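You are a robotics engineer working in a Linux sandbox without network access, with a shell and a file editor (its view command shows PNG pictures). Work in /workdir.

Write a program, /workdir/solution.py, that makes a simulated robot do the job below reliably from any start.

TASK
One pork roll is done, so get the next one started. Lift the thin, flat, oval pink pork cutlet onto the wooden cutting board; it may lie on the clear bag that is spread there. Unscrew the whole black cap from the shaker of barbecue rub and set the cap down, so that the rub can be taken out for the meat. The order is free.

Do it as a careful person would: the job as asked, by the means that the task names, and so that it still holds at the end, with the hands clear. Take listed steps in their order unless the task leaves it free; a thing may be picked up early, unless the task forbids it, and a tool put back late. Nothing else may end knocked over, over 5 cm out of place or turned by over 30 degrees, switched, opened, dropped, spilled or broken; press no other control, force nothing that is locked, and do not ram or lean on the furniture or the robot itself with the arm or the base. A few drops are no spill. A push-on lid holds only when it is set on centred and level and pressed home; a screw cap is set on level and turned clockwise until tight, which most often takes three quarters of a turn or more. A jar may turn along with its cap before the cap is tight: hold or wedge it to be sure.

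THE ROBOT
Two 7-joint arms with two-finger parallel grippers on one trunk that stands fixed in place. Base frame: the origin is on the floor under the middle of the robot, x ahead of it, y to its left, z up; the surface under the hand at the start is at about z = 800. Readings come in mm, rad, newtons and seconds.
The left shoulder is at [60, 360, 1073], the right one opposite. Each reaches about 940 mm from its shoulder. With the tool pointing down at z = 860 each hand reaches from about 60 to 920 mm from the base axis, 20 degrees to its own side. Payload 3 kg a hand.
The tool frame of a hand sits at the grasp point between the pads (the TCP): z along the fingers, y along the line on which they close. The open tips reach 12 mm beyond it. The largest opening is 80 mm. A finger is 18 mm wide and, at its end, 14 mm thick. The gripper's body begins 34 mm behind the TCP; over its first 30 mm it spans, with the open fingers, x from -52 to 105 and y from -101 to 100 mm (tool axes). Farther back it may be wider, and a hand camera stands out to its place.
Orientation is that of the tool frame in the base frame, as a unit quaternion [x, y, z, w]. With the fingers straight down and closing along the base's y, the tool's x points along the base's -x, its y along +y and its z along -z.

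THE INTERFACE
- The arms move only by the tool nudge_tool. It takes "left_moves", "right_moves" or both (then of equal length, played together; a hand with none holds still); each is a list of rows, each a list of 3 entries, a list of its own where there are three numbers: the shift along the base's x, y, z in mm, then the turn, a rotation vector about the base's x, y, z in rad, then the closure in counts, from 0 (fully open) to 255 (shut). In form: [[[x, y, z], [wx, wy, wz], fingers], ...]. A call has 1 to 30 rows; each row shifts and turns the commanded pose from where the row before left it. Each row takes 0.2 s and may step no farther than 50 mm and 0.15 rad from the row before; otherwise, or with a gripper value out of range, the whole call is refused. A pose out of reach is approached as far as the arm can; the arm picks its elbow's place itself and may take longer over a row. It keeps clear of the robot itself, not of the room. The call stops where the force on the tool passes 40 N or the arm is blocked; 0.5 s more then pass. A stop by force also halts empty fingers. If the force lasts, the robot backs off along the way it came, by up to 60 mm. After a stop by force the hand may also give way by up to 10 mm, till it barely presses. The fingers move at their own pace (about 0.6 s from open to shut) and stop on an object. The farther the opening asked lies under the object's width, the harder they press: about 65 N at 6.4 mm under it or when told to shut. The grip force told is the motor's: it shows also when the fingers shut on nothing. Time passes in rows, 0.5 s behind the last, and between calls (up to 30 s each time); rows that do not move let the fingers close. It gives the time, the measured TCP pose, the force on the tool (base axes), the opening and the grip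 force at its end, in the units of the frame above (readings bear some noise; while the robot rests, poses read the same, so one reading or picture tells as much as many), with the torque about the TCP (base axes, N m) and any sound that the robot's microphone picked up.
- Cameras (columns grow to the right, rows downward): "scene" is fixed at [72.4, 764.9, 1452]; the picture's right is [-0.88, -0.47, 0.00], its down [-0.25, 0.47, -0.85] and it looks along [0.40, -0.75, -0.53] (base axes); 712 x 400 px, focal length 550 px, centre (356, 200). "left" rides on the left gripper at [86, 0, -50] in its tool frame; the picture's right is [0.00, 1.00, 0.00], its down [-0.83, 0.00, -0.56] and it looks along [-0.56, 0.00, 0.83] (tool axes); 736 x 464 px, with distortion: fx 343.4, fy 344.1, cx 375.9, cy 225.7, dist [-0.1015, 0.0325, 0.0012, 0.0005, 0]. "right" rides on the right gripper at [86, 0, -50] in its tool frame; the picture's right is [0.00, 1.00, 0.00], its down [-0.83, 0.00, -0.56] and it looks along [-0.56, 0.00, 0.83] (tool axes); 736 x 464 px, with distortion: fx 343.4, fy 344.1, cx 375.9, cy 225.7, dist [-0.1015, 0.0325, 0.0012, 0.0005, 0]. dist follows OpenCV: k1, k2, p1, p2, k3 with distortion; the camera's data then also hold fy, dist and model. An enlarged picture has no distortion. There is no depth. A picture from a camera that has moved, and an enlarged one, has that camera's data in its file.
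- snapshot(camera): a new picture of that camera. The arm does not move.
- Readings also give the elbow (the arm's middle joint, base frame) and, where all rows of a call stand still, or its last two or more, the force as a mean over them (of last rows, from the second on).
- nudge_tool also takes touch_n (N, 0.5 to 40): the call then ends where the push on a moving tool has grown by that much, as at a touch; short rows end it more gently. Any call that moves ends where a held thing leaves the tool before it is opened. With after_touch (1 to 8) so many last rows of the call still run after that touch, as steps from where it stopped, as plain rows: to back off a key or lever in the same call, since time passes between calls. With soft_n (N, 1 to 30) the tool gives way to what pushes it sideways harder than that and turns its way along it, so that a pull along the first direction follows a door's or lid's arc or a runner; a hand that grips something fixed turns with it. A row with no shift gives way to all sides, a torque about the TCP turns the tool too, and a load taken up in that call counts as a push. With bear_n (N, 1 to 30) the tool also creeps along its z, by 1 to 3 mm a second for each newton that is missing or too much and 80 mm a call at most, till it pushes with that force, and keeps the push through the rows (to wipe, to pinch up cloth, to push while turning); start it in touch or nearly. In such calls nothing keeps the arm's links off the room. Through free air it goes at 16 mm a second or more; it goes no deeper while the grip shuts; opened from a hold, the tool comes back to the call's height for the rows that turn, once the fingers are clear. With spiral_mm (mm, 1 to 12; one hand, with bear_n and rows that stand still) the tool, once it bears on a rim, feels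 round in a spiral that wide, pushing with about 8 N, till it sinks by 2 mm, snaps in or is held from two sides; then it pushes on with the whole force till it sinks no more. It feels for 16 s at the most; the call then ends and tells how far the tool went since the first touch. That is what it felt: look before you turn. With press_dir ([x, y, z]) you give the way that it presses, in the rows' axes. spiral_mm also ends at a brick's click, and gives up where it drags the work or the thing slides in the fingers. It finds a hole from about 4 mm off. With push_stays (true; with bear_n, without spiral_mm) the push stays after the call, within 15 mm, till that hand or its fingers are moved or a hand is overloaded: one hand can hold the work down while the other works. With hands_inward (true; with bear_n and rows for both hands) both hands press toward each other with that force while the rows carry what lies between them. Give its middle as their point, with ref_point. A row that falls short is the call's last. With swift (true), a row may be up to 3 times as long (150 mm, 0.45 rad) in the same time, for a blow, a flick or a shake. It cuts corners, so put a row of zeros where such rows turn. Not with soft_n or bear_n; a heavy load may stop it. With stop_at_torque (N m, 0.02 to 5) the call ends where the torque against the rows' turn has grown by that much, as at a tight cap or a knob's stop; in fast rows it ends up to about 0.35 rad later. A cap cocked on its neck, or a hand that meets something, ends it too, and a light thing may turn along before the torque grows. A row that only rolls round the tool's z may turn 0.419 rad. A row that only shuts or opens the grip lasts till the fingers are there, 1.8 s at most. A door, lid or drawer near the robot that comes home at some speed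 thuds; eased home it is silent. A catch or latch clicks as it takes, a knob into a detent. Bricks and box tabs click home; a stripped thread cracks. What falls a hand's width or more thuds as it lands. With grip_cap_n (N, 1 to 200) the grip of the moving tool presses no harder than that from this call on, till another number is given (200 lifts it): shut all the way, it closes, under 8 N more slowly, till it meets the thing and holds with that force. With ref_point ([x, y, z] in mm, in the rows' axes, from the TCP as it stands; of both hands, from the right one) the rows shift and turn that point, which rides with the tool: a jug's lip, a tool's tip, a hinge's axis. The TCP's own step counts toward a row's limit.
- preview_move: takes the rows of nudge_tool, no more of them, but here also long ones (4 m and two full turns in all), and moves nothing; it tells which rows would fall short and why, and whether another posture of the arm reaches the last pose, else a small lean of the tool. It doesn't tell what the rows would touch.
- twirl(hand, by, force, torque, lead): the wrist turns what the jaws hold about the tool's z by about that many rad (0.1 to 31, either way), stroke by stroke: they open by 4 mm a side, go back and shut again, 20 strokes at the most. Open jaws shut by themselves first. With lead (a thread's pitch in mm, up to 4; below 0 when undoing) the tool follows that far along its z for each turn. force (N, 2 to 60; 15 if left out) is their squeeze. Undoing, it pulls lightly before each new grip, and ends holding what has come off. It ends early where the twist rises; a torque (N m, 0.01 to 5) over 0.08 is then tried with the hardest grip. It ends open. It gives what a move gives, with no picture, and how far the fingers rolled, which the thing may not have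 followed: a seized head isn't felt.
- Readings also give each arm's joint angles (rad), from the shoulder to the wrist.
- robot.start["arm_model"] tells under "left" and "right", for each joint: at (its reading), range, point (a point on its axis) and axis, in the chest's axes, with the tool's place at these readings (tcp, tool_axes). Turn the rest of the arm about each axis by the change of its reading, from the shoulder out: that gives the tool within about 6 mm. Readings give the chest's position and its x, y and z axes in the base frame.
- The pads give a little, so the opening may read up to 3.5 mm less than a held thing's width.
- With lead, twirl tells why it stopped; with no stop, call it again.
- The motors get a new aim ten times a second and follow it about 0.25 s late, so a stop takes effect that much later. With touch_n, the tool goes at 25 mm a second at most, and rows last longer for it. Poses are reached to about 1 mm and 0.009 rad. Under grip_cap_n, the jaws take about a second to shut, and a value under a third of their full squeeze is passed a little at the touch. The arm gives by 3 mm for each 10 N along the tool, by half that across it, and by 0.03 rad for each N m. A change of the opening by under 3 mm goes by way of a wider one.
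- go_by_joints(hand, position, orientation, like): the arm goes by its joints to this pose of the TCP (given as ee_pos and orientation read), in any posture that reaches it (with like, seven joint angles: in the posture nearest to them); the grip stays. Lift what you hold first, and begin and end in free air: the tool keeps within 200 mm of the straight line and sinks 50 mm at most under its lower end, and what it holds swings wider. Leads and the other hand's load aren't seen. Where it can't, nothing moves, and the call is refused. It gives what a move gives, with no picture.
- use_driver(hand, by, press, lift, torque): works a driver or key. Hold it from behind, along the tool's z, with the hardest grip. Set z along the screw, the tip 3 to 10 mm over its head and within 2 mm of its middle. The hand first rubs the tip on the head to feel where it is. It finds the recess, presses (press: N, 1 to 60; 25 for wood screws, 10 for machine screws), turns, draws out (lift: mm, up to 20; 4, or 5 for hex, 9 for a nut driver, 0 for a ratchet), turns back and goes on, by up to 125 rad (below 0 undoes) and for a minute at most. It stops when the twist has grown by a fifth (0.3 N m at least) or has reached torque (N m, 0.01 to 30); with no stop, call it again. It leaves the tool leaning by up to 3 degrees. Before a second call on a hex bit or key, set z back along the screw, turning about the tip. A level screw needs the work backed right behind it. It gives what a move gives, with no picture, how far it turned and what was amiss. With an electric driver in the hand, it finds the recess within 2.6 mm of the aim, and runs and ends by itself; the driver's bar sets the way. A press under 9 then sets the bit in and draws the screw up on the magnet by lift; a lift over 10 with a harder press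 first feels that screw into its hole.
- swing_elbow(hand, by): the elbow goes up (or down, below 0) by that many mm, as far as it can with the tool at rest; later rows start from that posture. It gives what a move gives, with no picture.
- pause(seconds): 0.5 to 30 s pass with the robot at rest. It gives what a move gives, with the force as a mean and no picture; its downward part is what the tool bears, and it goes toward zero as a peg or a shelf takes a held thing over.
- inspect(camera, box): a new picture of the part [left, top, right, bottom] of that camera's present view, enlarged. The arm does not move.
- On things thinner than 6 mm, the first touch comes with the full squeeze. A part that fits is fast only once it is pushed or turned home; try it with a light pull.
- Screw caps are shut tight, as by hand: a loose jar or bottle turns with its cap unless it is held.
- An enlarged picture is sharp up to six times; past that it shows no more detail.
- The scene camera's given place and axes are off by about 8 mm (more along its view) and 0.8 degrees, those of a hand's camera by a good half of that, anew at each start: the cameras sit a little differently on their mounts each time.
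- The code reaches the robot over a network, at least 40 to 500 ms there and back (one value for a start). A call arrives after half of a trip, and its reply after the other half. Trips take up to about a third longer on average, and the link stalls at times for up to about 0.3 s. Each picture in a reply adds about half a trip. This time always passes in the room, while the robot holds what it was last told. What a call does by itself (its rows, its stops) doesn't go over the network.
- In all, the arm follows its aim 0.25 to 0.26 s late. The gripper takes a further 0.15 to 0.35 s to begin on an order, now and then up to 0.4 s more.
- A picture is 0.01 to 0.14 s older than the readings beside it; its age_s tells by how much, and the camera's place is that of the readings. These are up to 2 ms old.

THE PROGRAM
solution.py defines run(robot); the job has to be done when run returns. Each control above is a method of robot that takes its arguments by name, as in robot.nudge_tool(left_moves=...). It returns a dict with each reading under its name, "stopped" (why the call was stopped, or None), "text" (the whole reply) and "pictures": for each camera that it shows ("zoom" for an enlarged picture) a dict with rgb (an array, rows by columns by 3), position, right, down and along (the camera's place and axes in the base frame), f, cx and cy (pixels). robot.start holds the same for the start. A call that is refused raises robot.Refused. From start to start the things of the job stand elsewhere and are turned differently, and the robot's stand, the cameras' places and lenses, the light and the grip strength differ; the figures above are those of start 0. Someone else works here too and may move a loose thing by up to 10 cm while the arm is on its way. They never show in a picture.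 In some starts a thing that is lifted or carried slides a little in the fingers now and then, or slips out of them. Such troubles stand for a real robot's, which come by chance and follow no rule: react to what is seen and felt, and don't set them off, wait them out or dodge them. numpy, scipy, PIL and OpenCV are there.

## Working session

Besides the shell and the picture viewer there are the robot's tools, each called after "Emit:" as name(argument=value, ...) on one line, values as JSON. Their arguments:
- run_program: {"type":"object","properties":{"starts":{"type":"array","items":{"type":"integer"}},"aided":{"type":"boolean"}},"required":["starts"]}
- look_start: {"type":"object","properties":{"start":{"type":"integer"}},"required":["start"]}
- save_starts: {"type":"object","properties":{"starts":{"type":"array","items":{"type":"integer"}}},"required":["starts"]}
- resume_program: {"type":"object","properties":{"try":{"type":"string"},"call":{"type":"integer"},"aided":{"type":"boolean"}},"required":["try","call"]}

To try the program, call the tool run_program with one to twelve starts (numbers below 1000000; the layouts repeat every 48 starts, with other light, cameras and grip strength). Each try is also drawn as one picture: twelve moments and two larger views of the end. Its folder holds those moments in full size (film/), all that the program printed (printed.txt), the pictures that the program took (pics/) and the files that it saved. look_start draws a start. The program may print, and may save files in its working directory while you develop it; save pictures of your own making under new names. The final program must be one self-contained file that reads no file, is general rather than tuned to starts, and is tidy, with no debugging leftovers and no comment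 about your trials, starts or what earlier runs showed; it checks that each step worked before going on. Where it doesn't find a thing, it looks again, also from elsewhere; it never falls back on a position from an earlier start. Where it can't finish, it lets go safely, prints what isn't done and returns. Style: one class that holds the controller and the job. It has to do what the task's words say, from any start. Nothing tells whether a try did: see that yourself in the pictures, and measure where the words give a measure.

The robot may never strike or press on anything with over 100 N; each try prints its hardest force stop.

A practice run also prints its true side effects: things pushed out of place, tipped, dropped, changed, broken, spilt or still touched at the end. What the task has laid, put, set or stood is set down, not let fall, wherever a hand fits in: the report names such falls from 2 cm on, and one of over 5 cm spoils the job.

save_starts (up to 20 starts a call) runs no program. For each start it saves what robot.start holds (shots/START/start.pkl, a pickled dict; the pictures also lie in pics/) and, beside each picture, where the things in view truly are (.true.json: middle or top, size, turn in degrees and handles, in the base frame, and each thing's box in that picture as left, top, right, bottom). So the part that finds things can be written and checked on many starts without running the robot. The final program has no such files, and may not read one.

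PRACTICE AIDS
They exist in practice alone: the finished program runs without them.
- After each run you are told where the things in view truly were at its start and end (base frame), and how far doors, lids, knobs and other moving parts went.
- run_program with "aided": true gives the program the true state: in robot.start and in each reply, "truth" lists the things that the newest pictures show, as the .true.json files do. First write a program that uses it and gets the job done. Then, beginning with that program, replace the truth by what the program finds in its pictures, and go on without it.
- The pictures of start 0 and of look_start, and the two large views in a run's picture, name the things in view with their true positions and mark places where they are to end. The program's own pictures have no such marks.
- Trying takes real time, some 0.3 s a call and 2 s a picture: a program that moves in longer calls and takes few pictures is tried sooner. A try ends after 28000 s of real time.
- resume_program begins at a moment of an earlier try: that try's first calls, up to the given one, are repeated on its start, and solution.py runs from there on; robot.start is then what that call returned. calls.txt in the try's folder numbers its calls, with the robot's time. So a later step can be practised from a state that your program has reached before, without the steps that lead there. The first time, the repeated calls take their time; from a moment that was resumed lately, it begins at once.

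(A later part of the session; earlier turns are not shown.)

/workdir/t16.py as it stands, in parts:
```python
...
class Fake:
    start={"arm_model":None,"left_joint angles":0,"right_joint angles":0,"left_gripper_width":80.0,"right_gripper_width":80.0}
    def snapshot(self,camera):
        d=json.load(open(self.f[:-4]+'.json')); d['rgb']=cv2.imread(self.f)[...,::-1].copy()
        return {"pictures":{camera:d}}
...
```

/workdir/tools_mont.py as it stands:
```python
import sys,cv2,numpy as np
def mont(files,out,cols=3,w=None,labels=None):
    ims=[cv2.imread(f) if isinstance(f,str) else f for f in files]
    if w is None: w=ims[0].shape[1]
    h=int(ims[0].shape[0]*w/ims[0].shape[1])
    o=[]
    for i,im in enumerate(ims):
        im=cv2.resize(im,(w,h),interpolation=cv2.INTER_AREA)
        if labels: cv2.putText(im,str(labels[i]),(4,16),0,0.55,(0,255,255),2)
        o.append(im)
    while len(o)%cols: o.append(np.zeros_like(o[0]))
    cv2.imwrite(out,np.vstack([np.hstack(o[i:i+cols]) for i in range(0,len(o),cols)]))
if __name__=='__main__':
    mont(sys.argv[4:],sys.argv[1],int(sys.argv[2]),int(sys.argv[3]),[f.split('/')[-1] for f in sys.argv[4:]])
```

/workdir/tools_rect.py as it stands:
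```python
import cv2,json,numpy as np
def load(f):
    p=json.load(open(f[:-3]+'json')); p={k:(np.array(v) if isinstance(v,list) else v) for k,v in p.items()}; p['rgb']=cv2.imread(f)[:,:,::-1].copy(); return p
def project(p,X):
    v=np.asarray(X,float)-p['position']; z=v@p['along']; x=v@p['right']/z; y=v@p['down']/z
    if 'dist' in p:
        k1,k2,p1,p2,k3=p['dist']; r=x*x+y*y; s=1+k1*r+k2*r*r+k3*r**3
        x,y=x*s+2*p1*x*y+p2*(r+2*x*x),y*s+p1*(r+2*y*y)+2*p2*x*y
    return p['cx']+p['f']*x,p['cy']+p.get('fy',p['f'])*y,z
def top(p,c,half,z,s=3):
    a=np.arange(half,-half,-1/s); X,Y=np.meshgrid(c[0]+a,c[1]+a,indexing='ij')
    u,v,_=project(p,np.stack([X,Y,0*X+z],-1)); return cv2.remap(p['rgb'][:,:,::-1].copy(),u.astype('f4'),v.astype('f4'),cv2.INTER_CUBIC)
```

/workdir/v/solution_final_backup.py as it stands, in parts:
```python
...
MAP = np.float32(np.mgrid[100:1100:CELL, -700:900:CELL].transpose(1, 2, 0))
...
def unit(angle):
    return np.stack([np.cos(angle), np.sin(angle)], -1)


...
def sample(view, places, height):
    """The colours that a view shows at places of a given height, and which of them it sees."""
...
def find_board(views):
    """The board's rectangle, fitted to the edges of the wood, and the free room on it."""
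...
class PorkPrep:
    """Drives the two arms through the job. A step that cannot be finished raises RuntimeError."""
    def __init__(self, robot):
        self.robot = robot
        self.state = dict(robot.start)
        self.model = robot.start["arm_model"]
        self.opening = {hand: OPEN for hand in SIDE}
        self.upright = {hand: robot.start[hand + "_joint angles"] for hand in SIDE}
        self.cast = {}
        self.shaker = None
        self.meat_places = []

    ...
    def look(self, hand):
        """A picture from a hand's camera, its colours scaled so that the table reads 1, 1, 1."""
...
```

View /workdir/v/a.png

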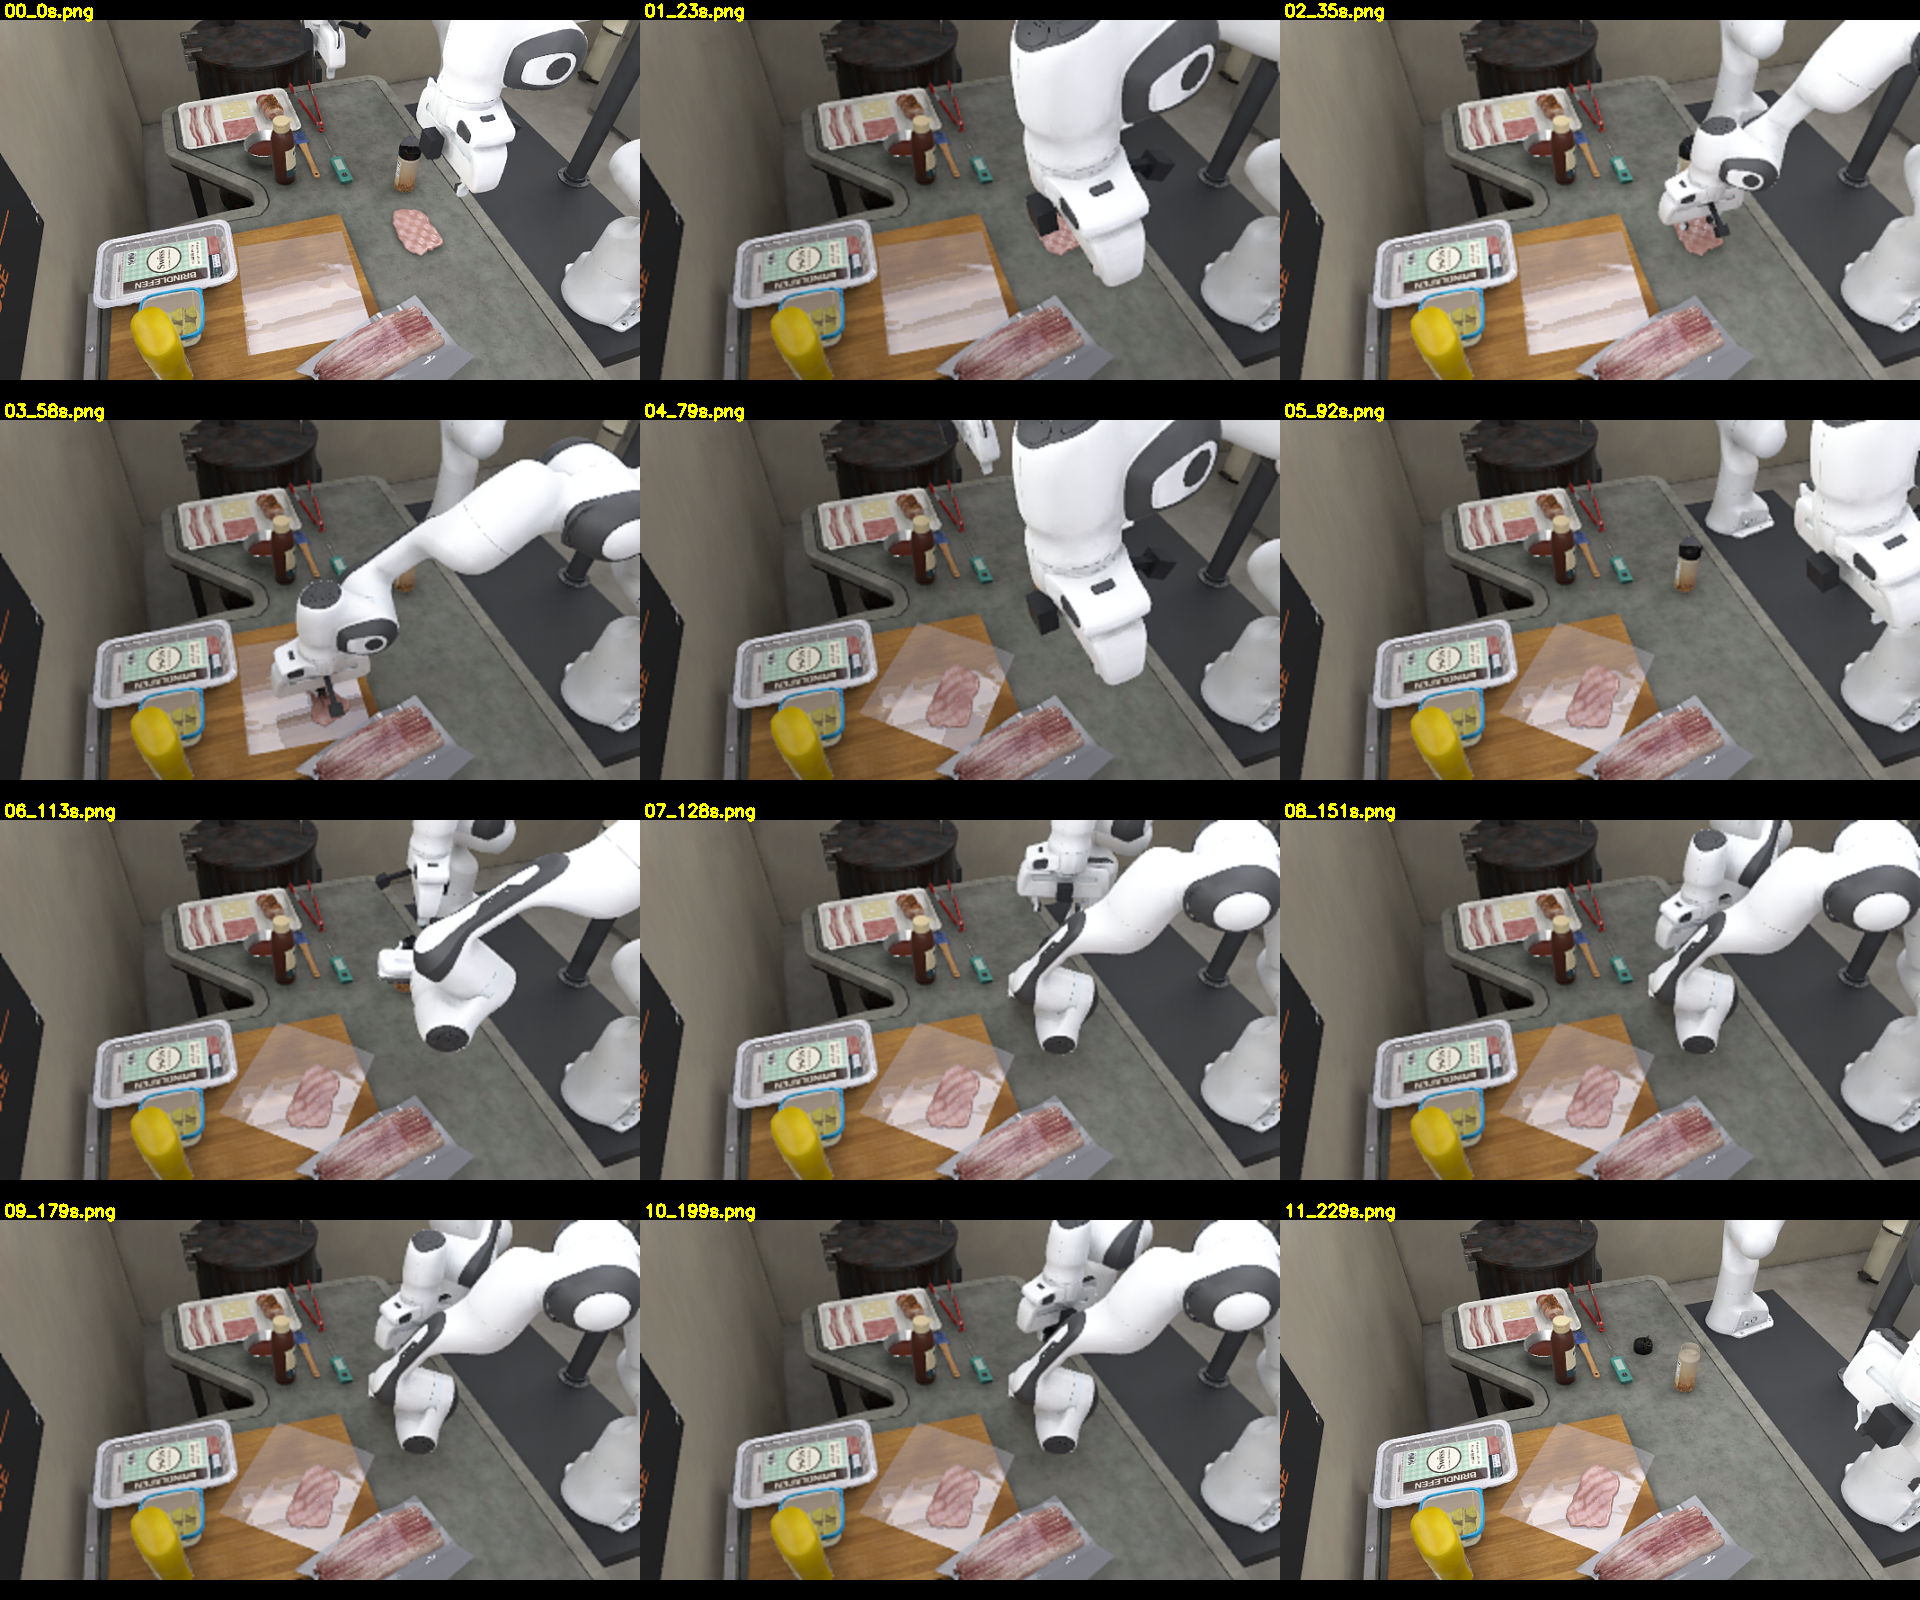

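```bash
cd /workdir && cat > t17.py <<'EOF'
import glob,sys,cv2,numpy as np
from tools_rect import load,top
from tools_mont import mont
P='runs/032_start907152/pics/'
fs=['013_left','039_left','044_left','045_right','049_left','050_right','054_left','055_right']
mont([top(load(P+f+'.png'),(740,187),260,820,1) for f in fs],'v/a.png',4,480,fs)
ims=[];ls=[]
for d in sorted(glob.glob('runs/027_*')+glob.glob('runs/028_*')+glob.glob('runs/032_*')):
    pics=sorted(glob.glob(d+'/pics/*.png'))
    print(d,[p.split('/')[-1] for p in pics[13:21]])
EOF
python3 t17.py | head -5; cat summ.py | head -30; ls shots | tr '\n' ' '; cat src/debug.py
```

```text
runs/027_start32 ['043_left.png', '044_right.png', '049_left.png', '050_right.png', '054_left.png', '055_right.png', '060_left.png', '061_right.png']
runs/027_start33 ['047_left.png', '048_right.png', '053_left.png', '054_right.png', '059_left.png', '060_right.png', '065_left.png', '066_right.png']
runs/027_start34 ['043_left.png', '044_right.png', '048_left.png', '049_right.png', '052_left.png', '053_right.png', '058_left.png', '059_right.png']
runs/027_start35 ['046_left.png', '047_right.png', '051_left.png', '052_right.png', '056_left.png', '057_right.png', '061_left.png', '062_right.png']
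runs/027_start36 ['045_left.png', '046_right.png', '050_left.png', '051_right.png', '054_left.png', '055_right.png', '059_left.png', '060_right.png']
import sys,glob,re,numpy as np
for d in sorted(glob.glob('runs/'+sys.argv[1]+'_*')):
    T=open(d+'/trace.txt').read(); L=T.split('\n')
    pauses=[min(float(a),float(b)) for a,b in re.findall(r'pause \[.*?, .*?, (.*?)\] \[.*?, .*?, (.*?)\]',T)]
    other=[max(float(a),float(b)) for a,b in re.findall(r'pause \[.*?, .*?, (.*?)\] \[.*?, .*?, (.*?)\]',T)]
    U=T[T.find('> unscrew'):T.rfind('< unscrew')]
    F=np.array([[float(x) for x in m] for m in re.findall(r'F \[(.*?), (.*?), (.*?)\]',U)]) if U else np.zeros((1,3))
    tilt=[int(x) for x in re.findall(r'TRUTH barbecue rub.*\] \S+ (\d+)',T)]
    cap=re.findall(r'TRUTH black sifter.*-> (\[.*?\]) \S+ (\S+)',T)
    mg=min(float(x) for x in re.findall(r' mg (\S+)',T))
    stops={re.sub(r'[-\d.]+','#',m)[:50] for m in re.findall(r' mg \S+ (?:\{.*?\})? *(\S.*)',T) if not m.startswith('{')}
    print(d[5:],'pinches',T.count('> pinch'),'w',pauses,other,'holds',T.count('> hold_shaker'),'strokes',U.count("'grip_cap_n': 200"),'Flat',np.hypot(F[:,0],F[:,1]).max().round(),'Fz',F[:,2].min(),F[:,2].max(),'tilt',max(tilt,default=0),'cap',cap[-1:] ,'mg',mg,[s for s in stops if 'touch' not in s])
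0 1 10 11 12 13 14 15 16 17 18 19 2 20 21 22 23 24 25 26 27 28 29 3 30 31 4 5 6 7 8 9 

import json as _json, time as _time
np.set_printoptions(precision=1, suppress=True, linewidth=170)
_LOG = []
def _fmt(v):
    if isinstance(v, dict): return {k: _fmt(x) for k, x in v.items() if np.size(x) < 4}
    if isinstance(v, (tuple, list)): return [_fmt(x) for x in v]
    if isinstance(v, np.ndarray): return np.round(v.astype(float), 2 if v.size == 7 else 1).tolist() if v.size < 9 else '..'
    if isinstance(v, (float, np.floating)): return round(float(v), 2)
    return v
def _say(*a):
    with open('trace.txt', 'a') as f: print(*a, file=f)
def _wrap_fn(name):
    f = globals()[name]
    def g(*a, **k):
        r = f(*a, **k); _say('  ', name, '->', _fmt(r)); return r
    globals()[name] = g
for _n in ('find_cutlet', 'find_board', 'find_shaker', 'fit_cap', 'find_loose_cap', 'is_open'):
    if _n in globals(): _wrap_fn(_n)
def _wrap_m(name):
    f = getattr(PorkPrep, name)
    def g(self, *a, **k):
        _say('>', name); r = f(self, *a, **k); _say('<', name, _fmt(r)); return r
    setattr(PorkPrep, name, g)
for _n in ('plan_carry', 'pinch', 'carry', 'plan_hold', 'hold_shaker', 'unscrew', 'plan_set_down', 'set_cap_down', 'release_shaker', 'let_go', 'holds_cutlet', 'fetch_cap', 'approach'):
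    if hasattr(PorkPrep, _n): _wrap_m(_n)
_call = PorkPrep.call
_T = {}; _N = [0]
def _c(self, control, **k):
    r = _call(self, control, **k); s = self.state; _N[0] += 1
    h = k.get('hand') or k.get('camera') or ('left' if 'left_moves' in k else 'right')
    t = r.get('truth') or []
    t = t.get('things', []) if isinstance(t, dict) else t
    for x in t:
        c = x.get('centre')
        if c and 'pickle' not in x['name'] and 'flap' not in x['name'] and x['name'] in _T and np.linalg.norm(np.subtract(c, _T[x['name']]['centre'])) > 1.5: _say('   TRUTH', x['name'], _T[x['name']]['centre'], '->', c, x.get('yaw'), x.get('tilt'), x.get('top_z'))
        if c: _T[x['name']] = x
    if control == 'snapshot' and h in SIDE:
        _LOG.append(dict(call=_N[0], hand=h, opening=self.width(h), tcp=s[h + '_ee_pos'], truth={n: _T[n] for n in _T if any(w in n for w in ('cutlet', 'cap', 'shaker', 'board', 'bag'))}))
        _json.dump(_LOG, open('log.json', 'w')); _say(_N[0], 'snap', h)
    elif control == 'pause':
        _say(_N[0], 'pause', r.get('left_mean force'), r.get('right_mean force'))
    elif h in SIDE:
        o = {a: b for a, b in k.items() if not a.endswith('_moves') and a not in ('hand', 'position', 'orientation', 'like')}
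        q = np.array(s[h + '_joint angles']); lo, hi = np.array(self.model[h]['range']).T
        _say(_N[0], s['clock'], control[:5], h, s[h + '_ee_pos'], np.degrees(self.angles(h)), 'w', s[h + '_gripper_width'], 'g', s[h + '_grip_force'], 'F', r.get(h + '_mean force') or s[h + '_contact_force'], 'Mz', s[h + '_moment'][2], 'mg', round(np.minimum(q - lo, hi - q).min(), 2), o or '', (r['stopped'] or '')[:70], r.get('sound') or '')
    return r
PorkPrep.call = _c
```

View /workdir/v/a.png

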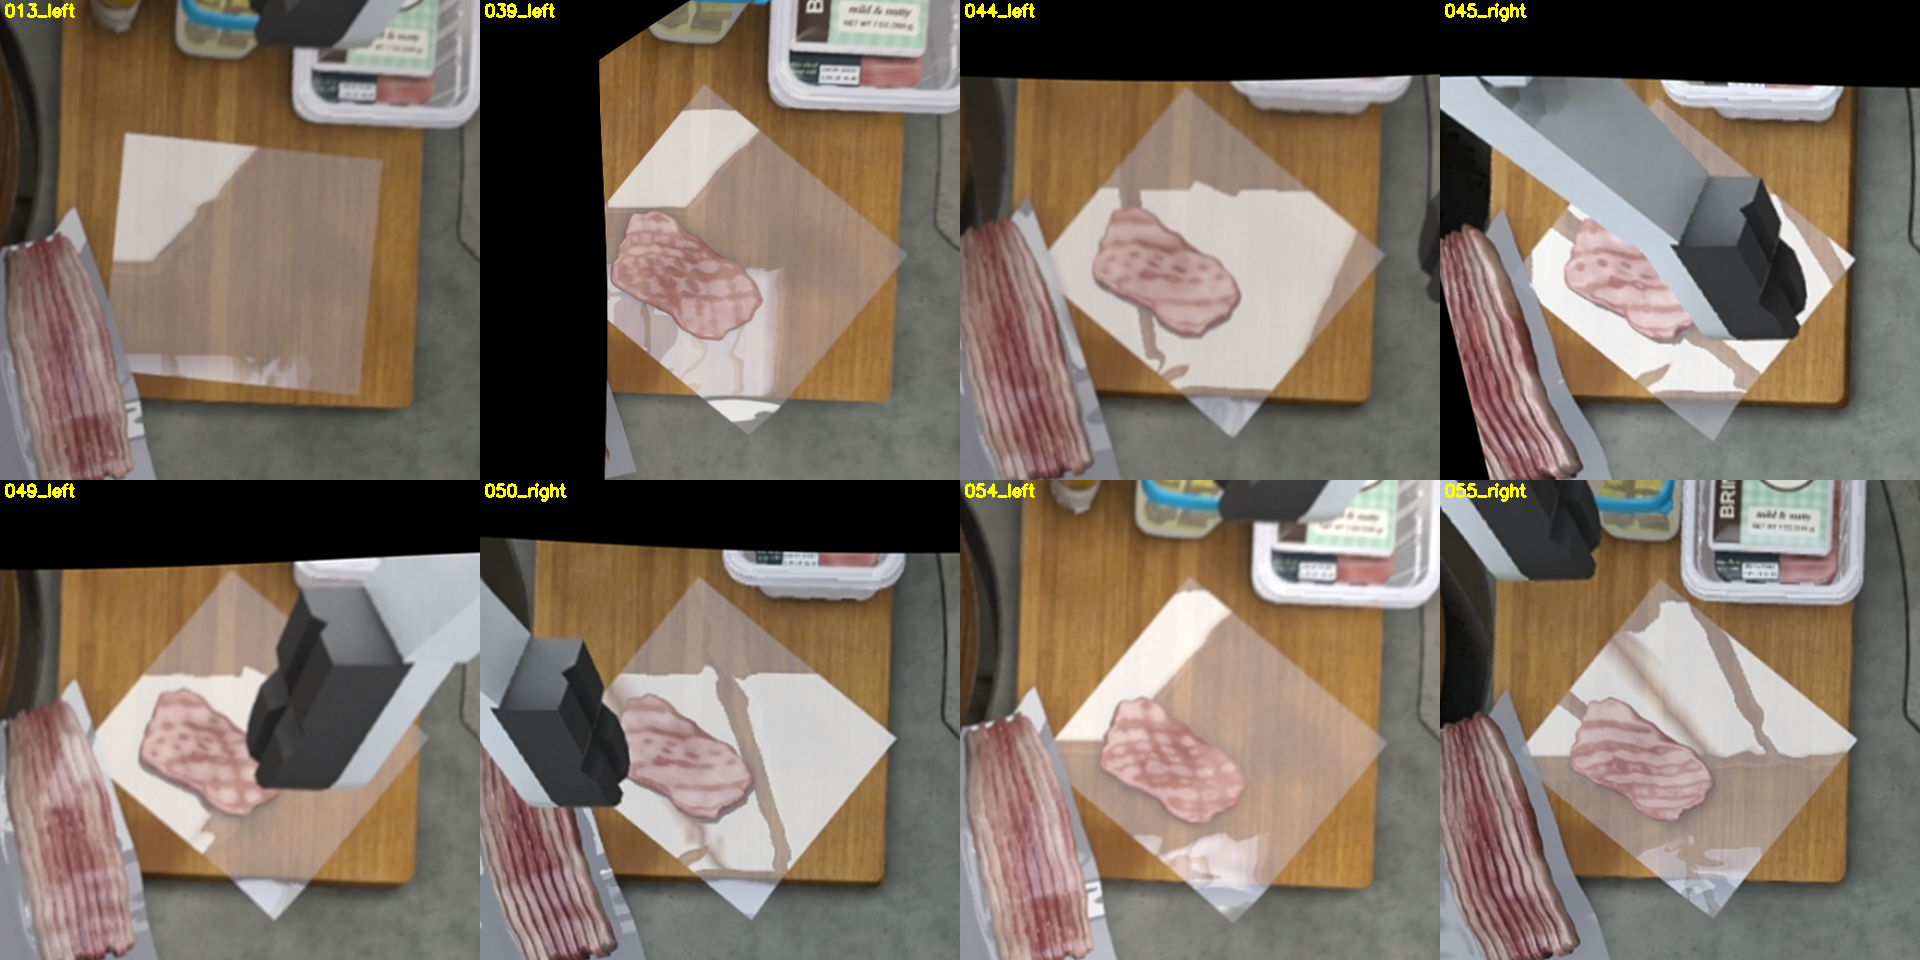

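```bash
cd /workdir && cat > bagturn.py <<'EOF'
"""Bag's turn and shift between the survey before and after the carry (dev tool)."""
import glob,sys,json,cv2,numpy as np
import importlib.util
spec=importlib.util.spec_from_file_location('S','v/solution_final_backup.py'); S=importlib.util.module_from_spec(spec); spec.loader.exec_module(S)
from tools_rect import load,top,project
from tools_mont import mont
from scipy.optimize import minimize
def far(d):
    out=[]
    for f in sorted(glob.glob(d+'/pics/*_left.png')+glob.glob(d+'/pics/*_right.png')):
        j=json.load(open(f[:-3]+'json'))
        if not f.split('/')[-1].startswith('000') and j['position'][2]>1250: out.append((f,j['position']))
    return out
class Fake:
    start={"arm_model":None,"left_joint angles":0,"right_joint angles":0,"left_gripper_width":80.0,"right_gripper_width":80.0}
    def snapshot(self,camera):
        d=json.load(open(self.f[:-4]+'.json')); d['rgb']=cv2.imread(self.f)[...,::-1].copy()
        return {"pictures":{camera:d}}
def views(files):
    r=Fake(); p=S.PorkPrep(r); o=[]
    for f in files:
        r.f=f; o.append(p.look(f.split('_')[-1][:-4]))
    return o
def edgefit(vs,c0):
    # mean "whiteness" (blue/red), bag vs. wood
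    m=0;n=1e-6
    for v in vs:
        c,seen=S.sample(v,S.MAP,820.); m=m+np.clip(c[...,2]/c[...,0],0.3,0.7)*seen; n=n+seen
    m=cv2.GaussianBlur(np.float32(m/n),(0,0),1.0)
    t=np.linspace(-.46,.46,25)
    W=np.array([254.,276.])
    def pts(p,o):
        a=np.array([S.unit(p[2]),S.unit(p[2]+np.pi/2)])
        q=np.vstack([np.c_[0*t+s*(W[0]/2+o),t*W[1]] for s in(-1,1)]+[np.c_[t*W[0],0*t+s*(W[1]/2+o)] for s in(-1,1)])
        return p[:2]+q@a
    def rd(q):
        i=np.float32((q-S.MAP[0,0])/2); return cv2.remap(m,i[None,:,1],i[None,:,0],cv2.INTER_LINEAR)[0]
    def sc(p): return -np.clip(rd(pts(p,-5))-rd(pts(p,5)),-.03,.15).mean()
    g=[np.array([c0[0]+x,c0[1]+y,a]) for x in range(-42,43,6) for y in range(-42,43,6) for a in np.radians(np.arange(-60,50,3))]
    p=min(g,key=sc)
    r=minimize(sc,p,method='Nelder-Mead',options=dict(initial_simplex=np.vstack([p,p+[3,0,0],p+[0,3,0],p+[0,0,.02]])))
    return r.x,-r.fun
def one(d):
    fs=[f for f,_ in far(d)]
    vs=views(fs[:12]); b=S.find_board(vs[:6]); c0=b['middle']-[124,0]
    p0,s0=edgefit(vs[:6],c0); p1,s1=edgefit(vs[6:12],p0[:2])
    im=top(load(fs[10] if b['middle'][1]>300 else fs[11]),p0[:2],220,820,1)
    return d,np.degrees(p0[2]),np.degrees(p1[2]-p0[2]),np.linalg.norm(p1[:2]-p0[:2]),s0,s1,im
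if __name__=='__main__':
    from multiprocessing import Pool
    ds=[d for a in sys.argv[1:] for d in sorted(glob.glob(f'runs/{a}_*'))]
    R=Pool(4).map(one,ds)
    for r in R: print(r[0][5:],'start %.1f turn %.1f shift %.0f  fit %.2f %.2f'%r[1:6])
    mont([r[6] for r in R],'v/a.png',8,240,['%s %.0f'%(r[0].split('start')[1],r[2]) for r in R])
EOF
OMP_NUM_THREADS=1 python3 bagturn.py 026 027 028 032
```

```text
026_start193 start -5.8 turn 0.5 shift 1  fit 0.14 0.12
026_start196 start -3.5 turn 0.4 shift 4  fit 0.10 0.11
026_start198 start -5.4 turn 0.9 shift 5  fit 0.13 0.13
026_start201 start -6.2 turn 0.3 shift 28  fit 0.13 0.11
026_start204 start -6.7 turn 0.5 shift 2  fit 0.13 0.13
026_start207 start -5.9 turn -5.5 shift 22  fit 0.13 0.12
026_start213 start -5.4 turn 2.2 shift 6  fit 0.13 0.13
026_start214 start -5.1 turn -4.2 shift 10  fit 0.12 0.12
026_start217 start -5.4 turn 0.8 shift 3  fit 0.13 0.13
026_start219 start -5.1 turn 1.6 shift 12  fit 0.13 0.12
026_start221 start 26.6 turn -32.3 shift 57  fit 0.02 0.11
026_start223 start -5.3 turn 0.9 shift 9  fit 0.12 0.11
027_start32 start -6.1 turn -9.6 shift 14  fit 0.11 0.11
027_start33 start -5.2 turn 0.0 shift 2  fit 0.12 0.12
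027_start34 start -6.2 turn 0.8 shift 4  fit 0.13 0.12
027_start35 start -5.7 turn 0.6 shift 1  fit 0.13 0.13
027_start36 start -4.7 turn -1.6 shift 56  fit 0.03 0.06
027_start37 start -4.9 turn 0.3 shift 0  fit 0.13 0.13
027_start38 start -6.2 turn 0.2 shift 0  fit 0.13 0.13
027_start39 start -4.8 turn -2.1 shift 12  fit 0.13 0.11
027_start40 start -10.2 turn 7.5 shift 46  fit 0.03 0.05
027_start41 start -5.9 turn 0.1 shift 0  fit 0.13 0.12
027_start42 start -5.4 turn 0.1 shift 0  fit 0.13 0.13
027_start43 start -5.2 turn -0.3 shift 0  fit 0.11 0.11
028_start20034 start -5.9 turn 1.3 shift 2  fit 0.10 0.10
028_start31009 start -4.7 turn 0.7 shift 2  fit 0.12 0.11
028_start44 start -5.2 turn 0.1 shift 0  fit 0.12 0.12
028_start45 start -6.3 turn -13.0 shift 34  fit 0.12 0.11
028_start46 start -5.3 turn 0.2 shift 0  fit 0.13 0.13
028_start47 start -5.8 turn -17.0 shift 15  fit 0.13 0.14
028_start5025 start -6.5 turn 0.5 shift 1  fit 0.12 0.12
028_start5031 start -5.7 turn 1.2 shift 11  fit 0.13 0.12
028_start5033 start -4.6 turn 0.1 shift 1  fit 0.13 0.12
028_start7237 start -6.3 turn 0.6 shift 2  fit 0.13 0.13
028_start77049 start -4.9 turn 1.5 shift 3  fit 0.13 0.13
028_start9012 start -2.1 turn -3.0 shift 53  fit 0.03 0.05
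032_start100544 start -5.9 turn 0.2 shift 0  fit 0.11 0.11
032_start158874 start -5.9 turn 21.4 shift 18  fit 0.12 0.09
032_start181155 start -5.1 turn 0.2 shift 1  fit 0.13 0.13
032_start444123 start -5.4 turn -0.5 shift 2  fit 0.13 0.12
032_start458266 start -5.6 turn 0.0 shift 0  fit 0.12 0.12
032_start508493 start 21.1 turn -26.7 shift 52  fit 0.02 0.11
032_start515617 start -5.5 turn 0.1 shift 0  fit 0.12 0.12
032_start762836 start -6.4 turn -0.3 shift 0  fit 0.13 0.14
032_start842118 start -5.8 turn -0.0 shift 0  fit 0.13 0.13
032_start858860 start -5.7 turn 0.5 shift 2  fit 0.13 0.13
032_start907152 start -6.3 turn -32.2 shift 12  fit 0.12 0.11
032_start956683 start -6.2 turn 0.7 shift 2  fit 0.11 0.11
```

View /workdir/v/a.png

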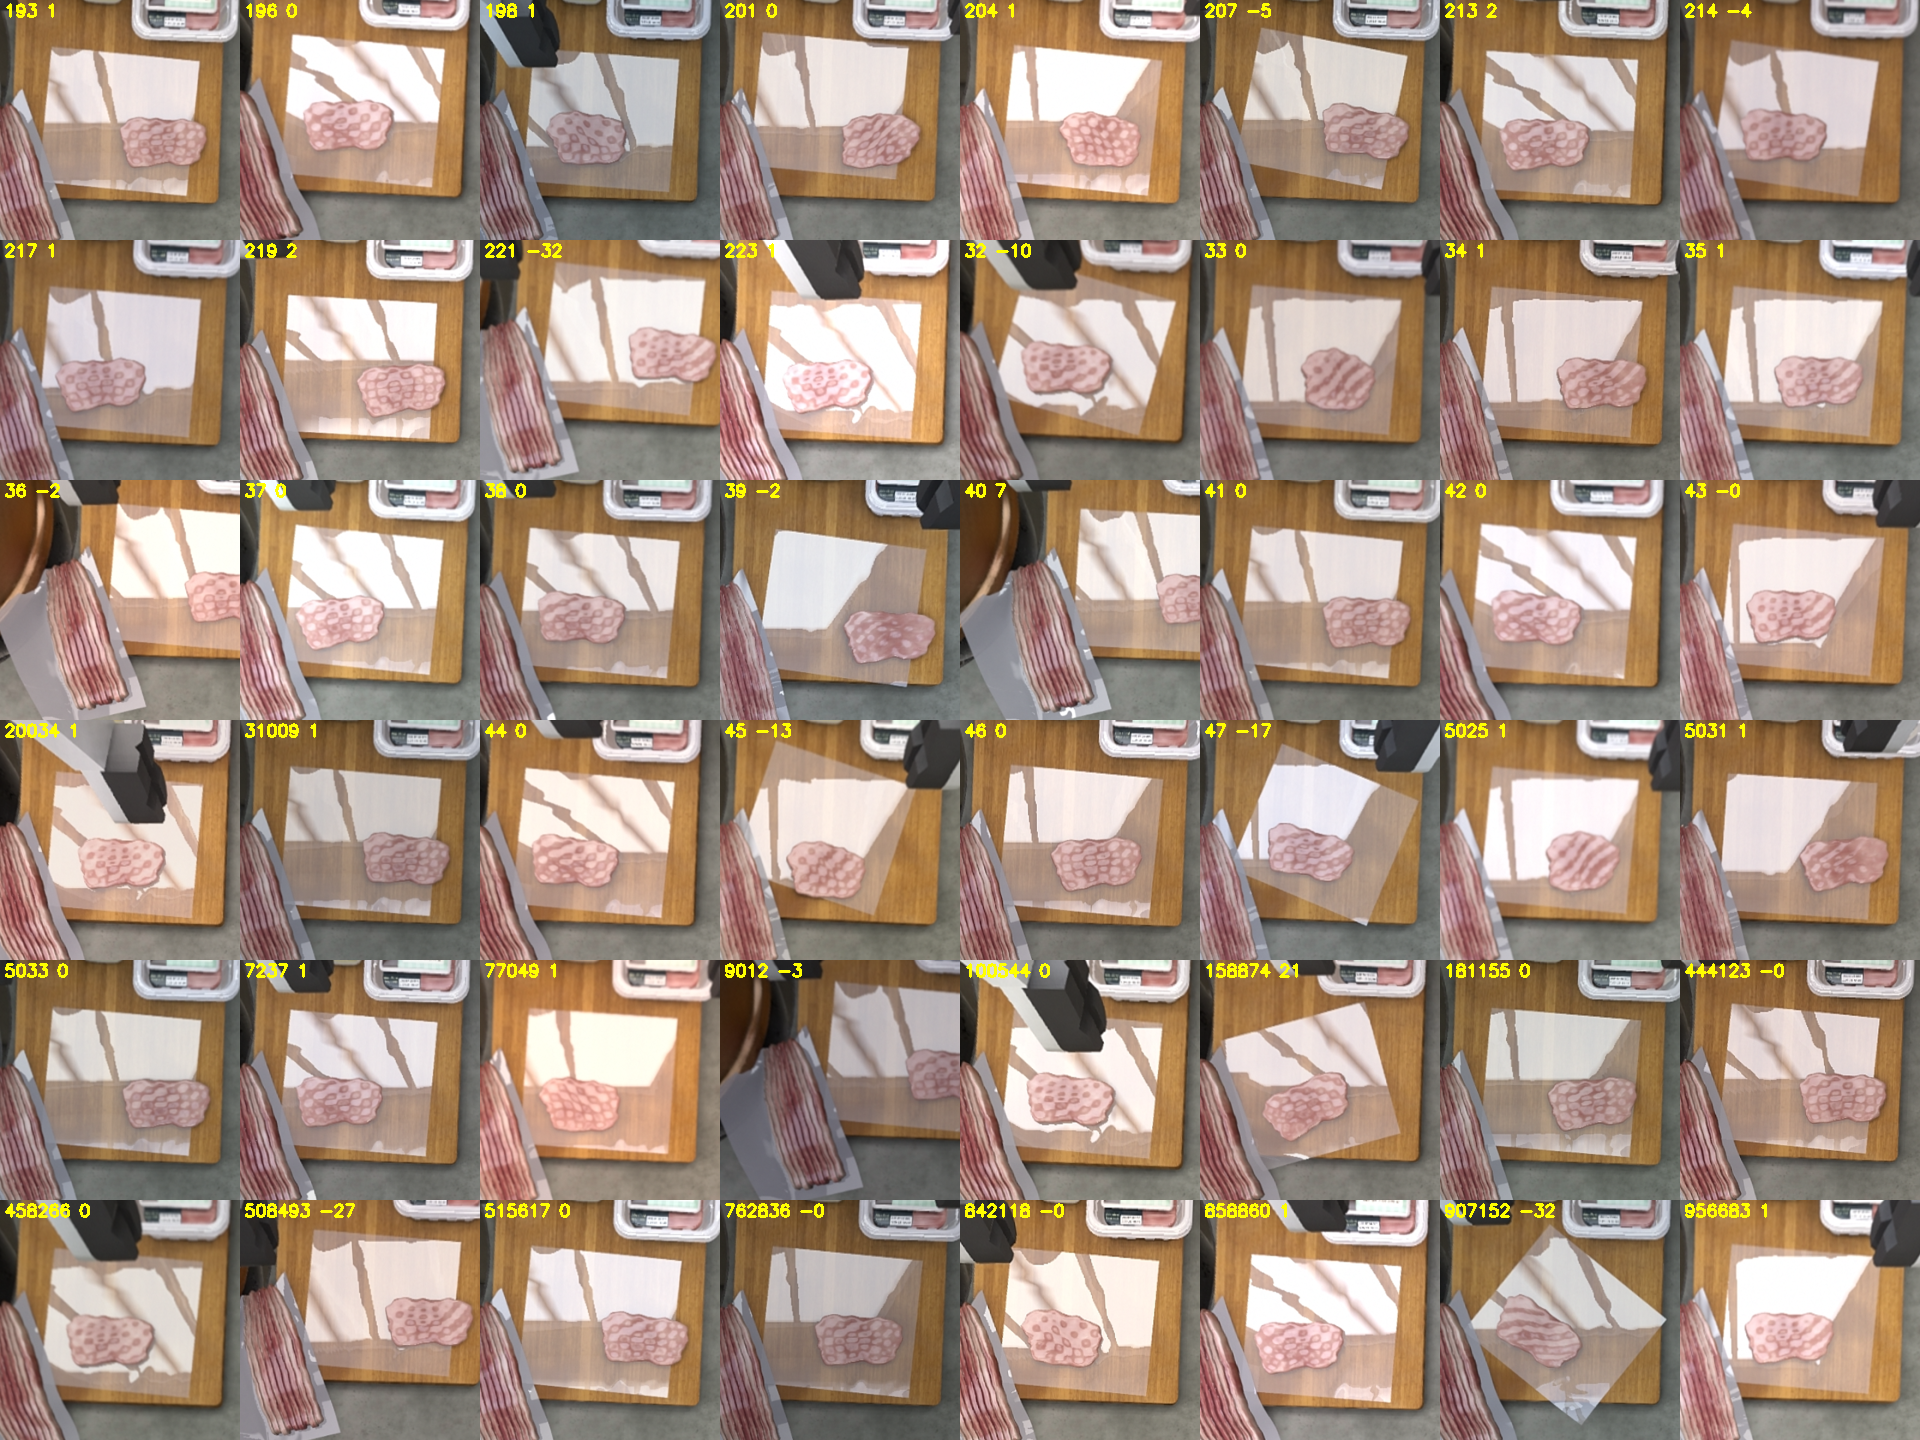

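```bash
cd /workdir && for s in 193 196 198 201 204 207 213 214 217 219 221 223; do echo == $s; awk '/> holds_cutlet/{p=1} p{print} /snap/{if(p)exit}' runs/026_start$s/trace.txt | grep -v '^[<>]' | cut -c1-200; done; ls exp src; cat pv.sh tr.sh
```

```text
== 193
27 pause [0.12, -0.03, -0.82] [0.05, 0.05, -0.07]
28 54.6 nudge left [678.4, 407.0, 886.4] [-90.3   0.1] w 0.7 g 43.7 F [-0.6, -0.4, -0.7] Mz 0.0 mg 1.09   
29 57.3 nudge left [677.4, 408.7, 841.6] [-90.3   0.1] w 0.7 g 43.8 F [0.1, 0.3, -0.1] Mz 0.01 mg 1.09 {'touch_n': 4}  
30 58.7 nudge left [677.4, 408.7, 842.2] [-90.3   0.1] w 54.6 g 0.2 F [0.14, 0.13, 0.01] Mz -0.01 mg 1.09   
31 60.4 nudge left [675.8, 409.3, 1048.2] [-90.3   0.1] w 54.6 g 0.1 F [0.8, 0.0, -1.0] Mz -0.04 mg 1.21   
32 61.7 nudge left [675.8, 409.2, 1048.4] [-90.3   0.1] w 79.4 g 0.1 F [0.04, 0.0, 0.02] Mz -0.01 mg 1.21   
33 snap left
== 196
25 pause [-0.11, -0.13, -0.95] [0.17, 0.03, 0.11]
26 51.8 nudge left [686.0, 312.9, 887.2] [-88.7  -0.2] w 0.3 g 48.3 F [0.4, -0.2, -0.6] Mz -0.01 mg 1.12   
27 54.4 nudge left [686.3, 314.6, 840.9] [-88.7  -0.1] w 0.3 g 48.3 F [0.1, 0.1, 0.5] Mz 0.0 mg 1.12 {'touch_n': 4}  
28 55.9 nudge left [686.4, 314.5, 840.0] [-88.7  -0.2] w 55.0 g 0.3 F [-0.1, 0.18, 1.18] Mz -0.03 mg 1.12   
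29 57.5 nudge left [686.1, 313.1, 1050.3] [-88.7   0. ] w 55.0 g 0.1 F [-0.1, 0.9, 0.3] Mz -0.01 mg 1.25   
30 58.6 nudge left [686.0, 312.9, 1050.7] [-88.7   0. ] w 79.8 g 0.0 F [-0.05, -0.21, 0.12] Mz -0.03 mg 1.25   
31 snap left
== 198
28 pause [0.11, 0.02, -0.98] [-0.11, 0.11, -0.04]
29 53.9 nudge left [726.3, 163.1, 885.7] [-139.6   -0.1] w 0.6 g 29.3 F [-0.1, -0.7, -1.0] Mz 0.02 mg 1.07   
30 56.8 nudge left [731.9, 160.9, 842.8] [-139.5   -0.1] w 0.6 g 29.8 F [-0.8, -0.6, 2.4] Mz -0.03 mg 0.98 {'touch_n': 4} stopped in row 10 (left hand): the force on the tool changed by as muc 
31 58.3 nudge left [731.2, 161.2, 841.8] [-139.5   -0.3] w 55.0 g 0.1 F [0.13, 0.2, 0.54] Mz 0.01 mg 0.98   
32 59.9 nudge left [730.8, 165.3, 1051.4] [-139.5   -0.1] w 55.0 g 0.1 F [0.3, 0.9, 0.4] Mz -0.03 mg 1.24   
33 60.7 nudge left [731.1, 160.2, 1049.7] [-139.5   -0.1] w 55.0 g 0.0 F [-0.5, 0.9, 0.2] Mz 0.0 mg 1.23   
34 61.9 nudge left [731.0, 160.2, 1049.7] [-139.5   -0.1] w 80.1 g 0.1 F [0.03, 0.07, -0.25] Mz -0.01 mg 1.23   
35 snap left
== 201
25 pause [0.15, -0.02, 0.03] [-0.07, -0.12, -0.98]
26 51.9 nudge right [674.6, -91.7, 884.4] [-219.8   -0.1] w 0.6 g 10.8 F [-0.5, 0.2, 0.1] Mz -0.02 mg 1.12   
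27 54.2 nudge right [673.5, -91.5, 842.8] [-219.8   -0.1] w 0.6 g 11.4 F [0.1, -0.1, 2.4] Mz -0.01 mg 1.06 {'touch_n': 4}  
28 55.4 nudge right [673.4, -91.9, 840.9] [-219.8   -0.1] w 54.9 g 0.1 F [0.01, -0.18, 0.82] Mz 0.0 mg 1.05   
29 57.7 nudge right [674.8, -92.7, 1049.4] [-219.8   -0.1] w 54.9 g 0.1 F [-0.5, 0.5, 0.4] Mz -0.01 mg 1.32   
30 58.9 nudge right [674.9, -92.5, 1049.4] [-219.8   -0.1] w 79.8 g 0.1 F [-0.04, -0.04, 0.02] Mz -0.01 mg 1.32   
31 snap right
== 204
25 pause [0.01, 0.13, -1.11] [0.04, -0.12, 0.05]
26 52.7 nudge left [680.4, 354.6, 886.5] [-137.9   -0.3] w 0.3 g 57.6 F [-0.6, 0.2, -0.6] Mz -0.02 mg 1.1   
27 55.3 nudge left [680.3, 353.5, 841.7] [-137.8   -0.1] w 0.3 g 58.3 F [-1.3, 1.4, 3.8] Mz -0.02 mg 1.09 {'touch_n': 4}  
28 57.7 nudge left [680.3, 353.8, 841.7] [-137.8   -0.1] w 55.2 g 0.1 F [-0.05, 0.09, 0.11] Mz 0.0 mg 1.09   
29 59.3 nudge left [682.3, 355.0, 1047.4] [-137.8    0. ] w 55.2 g 0.1 F [1.7, -0.4, -0.5] Mz 0.01 mg 1.2   
30 60.4 nudge left [682.3, 355.0, 1046.9] [-137.8   -0.1] w 80.0 g 0.1 F [0.08, -0.19, -0.2] Mz 0.0 mg 1.2   
31 snap left
== 207
26 pause [0.09, -0.07, -0.92] [0.0, 0.03, -0.05]
27 55.6 nudge left [677.4, 408.9, 886.6] [-89.7  -0.2] w 0.4 g 50.2 F [0.4, -0.2, -0.7] Mz 0.0 mg 1.09   
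28 58.6 nudge left [680.3, 408.7, 840.1] [-89.6  -0.3] w 0.4 g 50.5 F [-0.1, -0.9, 1.2] Mz -0.01 mg 1.1 {'touch_n': 4} stopped in row 10 (left hand): the force on the tool changed by as muc 
29 60.4 nudge left [680.1, 408.6, 840.0] [-89.6  -0.2] w 54.9 g 0.0 F [-0.36, -0.04, 1.63] Mz 0.0 mg 1.1   
30 62.0 nudge left [678.0, 408.6, 1047.3] [-89.6  -0.2] w 54.9 g 0.1 F [-0.1, 0.2, -0.9] Mz 0.0 mg 1.22   
31 63.2 nudge left [677.9, 408.6, 1047.5] [-89.6  -0.2] w 80.1 g 0.0 F [-0.12, -0.1, 0.05] Mz -0.01 mg 1.22   
32 snap left
== 213
25 pause [-0.03, -0.13, -0.99] [0.08, 0.08, 0.04]
26 62.6 nudge left [681.6, 314.7, 885.6] [-89.4   0.1] w 0.6 g 23.6 F [0.7, -0.9, -1.3] Mz 0.02 mg 1.1   
27 65.6 nudge left [682.4, 313.5, 840.8] [-89.4   0.1] w 0.6 g 23.0 F [-0.8, 0.1, 0.9] Mz 0.01 mg 1.1 {'touch_n': 4}  
28 67.3 nudge left [682.2, 313.6, 840.1] [-89.4   0.1] w 54.7 g 0.1 F [-0.18, -0.07, 1.96] Mz 0.01 mg 1.1   
29 69.3 nudge left [682.0, 312.8, 1050.3] [-89.4   0.1] w 54.7 g 0.0 F [-0.2, -0.3, -0.4] Mz -0.01 mg 1.23   
30 70.9 nudge left [681.9, 312.8, 1050.6] [-89.4   0.1] w 80.0 g 0.1 F [-0.17, -0.12, 0.08] Mz 0.01 mg 1.23   
31 snap left
== 214
27 pause [-0.16, 0.0, -1.06] [0.05, -0.03, 0.08]
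28 63.3 nudge left [439.9, -48.1, 885.4] [-88.9  -0.1] w 0.1 g 67.2 F [-0.4, -0.5, -0.9] Mz 0.04 mg 0.84   
29 66.9 nudge left [734.6, 66.6, 885.4] [-89.   -0.1] w 0.1 g 67.1 F [-0.8, 0.2, -0.8] Mz 0.01 mg 0.94   
30 69.7 nudge left [733.0, 65.3, 841.5] [-89.   -0.2] w 0.0 g 66.8 F [-0.8, 0.4, 0.5] Mz -0.01 mg 0.87 {'touch_n': 4}  
31 71.5 nudge left [733.1, 65.2, 840.3] [-89.   -0.2] w 54.8 g 0.1 F [-0.28, -0.09, 0.76] Mz 0.01 mg 0.87   
32 73.5 nudge left [735.6, 65.6, 1050.1] [-89.   -0.2] w 54.8 g 0.0 F [-0.4, -0.4, 1.3] Mz 0.02 mg 1.07   
33 74.9 nudge left [735.2, 65.3, 1049.1] [-89.   -0.2] w 79.8 g 0.0 F [-0.38, 0.18, -0.14] Mz -0.01 mg 1.07   
34 snap left
== 217
27 pause [0.03, -0.03, -1.12] [-0.04, -0.02, 0.01]
28 54.5 nudge left [732.6, 67.8, 885.5] [-90.3   0.2] w 0.4 g 44.4 F [-1.1, -0.5, -1.4] Mz 0.0 mg 0.95   
29 57.2 nudge left [731.3, 71.1, 841.5] [-90.8   0.3] w 0.4 g 44.7 F [-0.5, 0.9, 0.5] Mz -0.03 mg 0.89 {'touch_n': 4}  
30 58.4 nudge left [730.3, 70.8, 840.9] [-90.8   0.3] w 54.6 g 0.0 F [-0.02, -0.04, 0.43] Mz -0.02 mg 0.89   
31 60.0 nudge left [730.5, 71.8, 1049.6] [-90.8   0.3] w 54.6 g 0.1 F [-0.1, 1.0, -1.5] Mz 0.03 mg 1.11   
32 61.2 nudge left [731.2, 71.4, 1050.1] [-90.8   0.3] w 79.9 g 0.2 F [-0.45, 0.06, 0.19] Mz 0.01 mg 1.11   
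33 snap left
== 219
26 pause [-0.12, -0.01, -1.01] [-0.02, -0.07, 0.05]
27 64.3 nudge left [672.5, 510.7, 887.6] [-89.5   0. ] w 0.4 g 46.1 F [0.4, -0.7, -1.2] Mz 0.04 mg 1.14   
28 67.2 nudge left [675.0, 512.7, 840.3] [-89.5  -0. ] w 0.4 g 46.3 F [-0.1, 0.4, 1.2] Mz -0.01 mg 1.14 {'touch_n': 4}  
29 69.0 nudge left [674.8, 511.9, 839.7] [-89.5   0. ] w 55.3 g 0.0 F [0.01, -0.09, 2.19] Mz -0.03 mg 1.14   
30 71.7 nudge left [674.6, 512.3, 1046.5] [-89.5  -0. ] w 55.3 g 0.1 F [0.1, -0.4, 0.2] Mz 0.0 mg 1.27   
31 73.4 nudge left [674.8, 512.4, 1046.3] [-89.5  -0. ] w 80.1 g 0.1 F [0.12, -0.15, -0.08] Mz -0.06 mg 1.27   
32 snap left
== 221
25 pause [-0.13, -0.04, -0.97] [0.04, 0.04, -0.19]
26 57.5 nudge left [780.4, 396.6, 886.5] [-90.4  -0.2] w 0.3 g 63.5 F [0.3, 0.0, -2.1] Mz 0.0 mg 0.98   
27 60.2 nudge left [780.8, 397.8, 840.5] [-90.5  -0.2] w 0.3 g 63.1 F [0.1, -0.7, 1.8] Mz 0.0 mg 0.91 {'touch_n': 4}  
28 62.2 nudge left [780.8, 397.9, 839.3] [-90.4  -0.1] w 54.4 g 0.1 F [-0.28, -0.11, 2.67] Mz 0.03 mg 0.91   
29 63.9 nudge left [780.2, 397.2, 1047.4] [-90.4  -0.3] w 54.4 g 0.1 F [0.9, -0.2, 0.3] Mz 0.04 mg 1.14   
30 65.3 nudge left [780.9, 396.7, 1047.3] [-90.4  -0.4] w 79.7 g 0.3 F [0.11, 0.13, -0.05] Mz 0.02 mg 1.14   
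31 snap left
== 223
25 pause [-0.09, -0.01, -1.0] [0.06, -0.24, -0.01]
26 58.7 nudge left [781.9, 312.6, 886.9] [-90.3   0.3] w 0.4 g 63.8 F [0.1, 0.5, -1.1] Mz 0.0 mg 0.98   
27 61.5 nudge left [782.2, 311.7, 840.2] [-90.2   0.3] w 0.4 g 63.9 F [-0.7, 0.1, 1.8] Mz 0.03 mg 0.91 {'touch_n': 4}  
28 63.4 nudge left [782.3, 311.8, 839.5] [-90.3   0.4] w 54.3 g 0.0 F [0.28, -0.17, 2.69] Mz 0.0 mg 0.91   
29 65.4 nudge left [783.3, 313.1, 1050.2] [-90.2   0.2] w 54.3 g 0.1 F [-0.2, 0.0, -0.6] Mz -0.01 mg 1.14   
30 66.9 nudge left [783.4, 312.2, 1050.0] [-90.2   0.2] w 80.1 g 0.1 F [0.25, -0.34, -0.12] Mz 0.02 mg 1.13   
31 snap left
exp:
base.py
e1.py
e108.py
e2.py
e3.py
e4.py
e5.py
e6.py
e7.py
e8.py
e9.py
e9b.py
faults.py
kin.py
nop.py
slipcap.py

src:
debug.py
job.py
job_v1.py
job_v2.py
vis.py
#!/bin/bash
# pv.sh rundir cols width [pattern]
python3 /workdir/tools_mont.py /workdir/v/a.png ${2:-3} ${3:-600} $(ls /workdir/runs/$1*/pics/*.png | grep -v /000_ | grep -E "${4:-.}")
#!/bin/bash
# tr.sh run from-pattern lines
sed -n "/$2/,\$p" runs/$1/trace.txt | grep -v "^[0-9]* snap" | grep -v "TRUTH black" | sed -e 's/nudge //; s/ Mz [-0-9.]*//; s/grip_cap_n/gc/; s/ose now lies.*/STOP/' | cut -c1-${4:-170} | head -${3:-60}
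```

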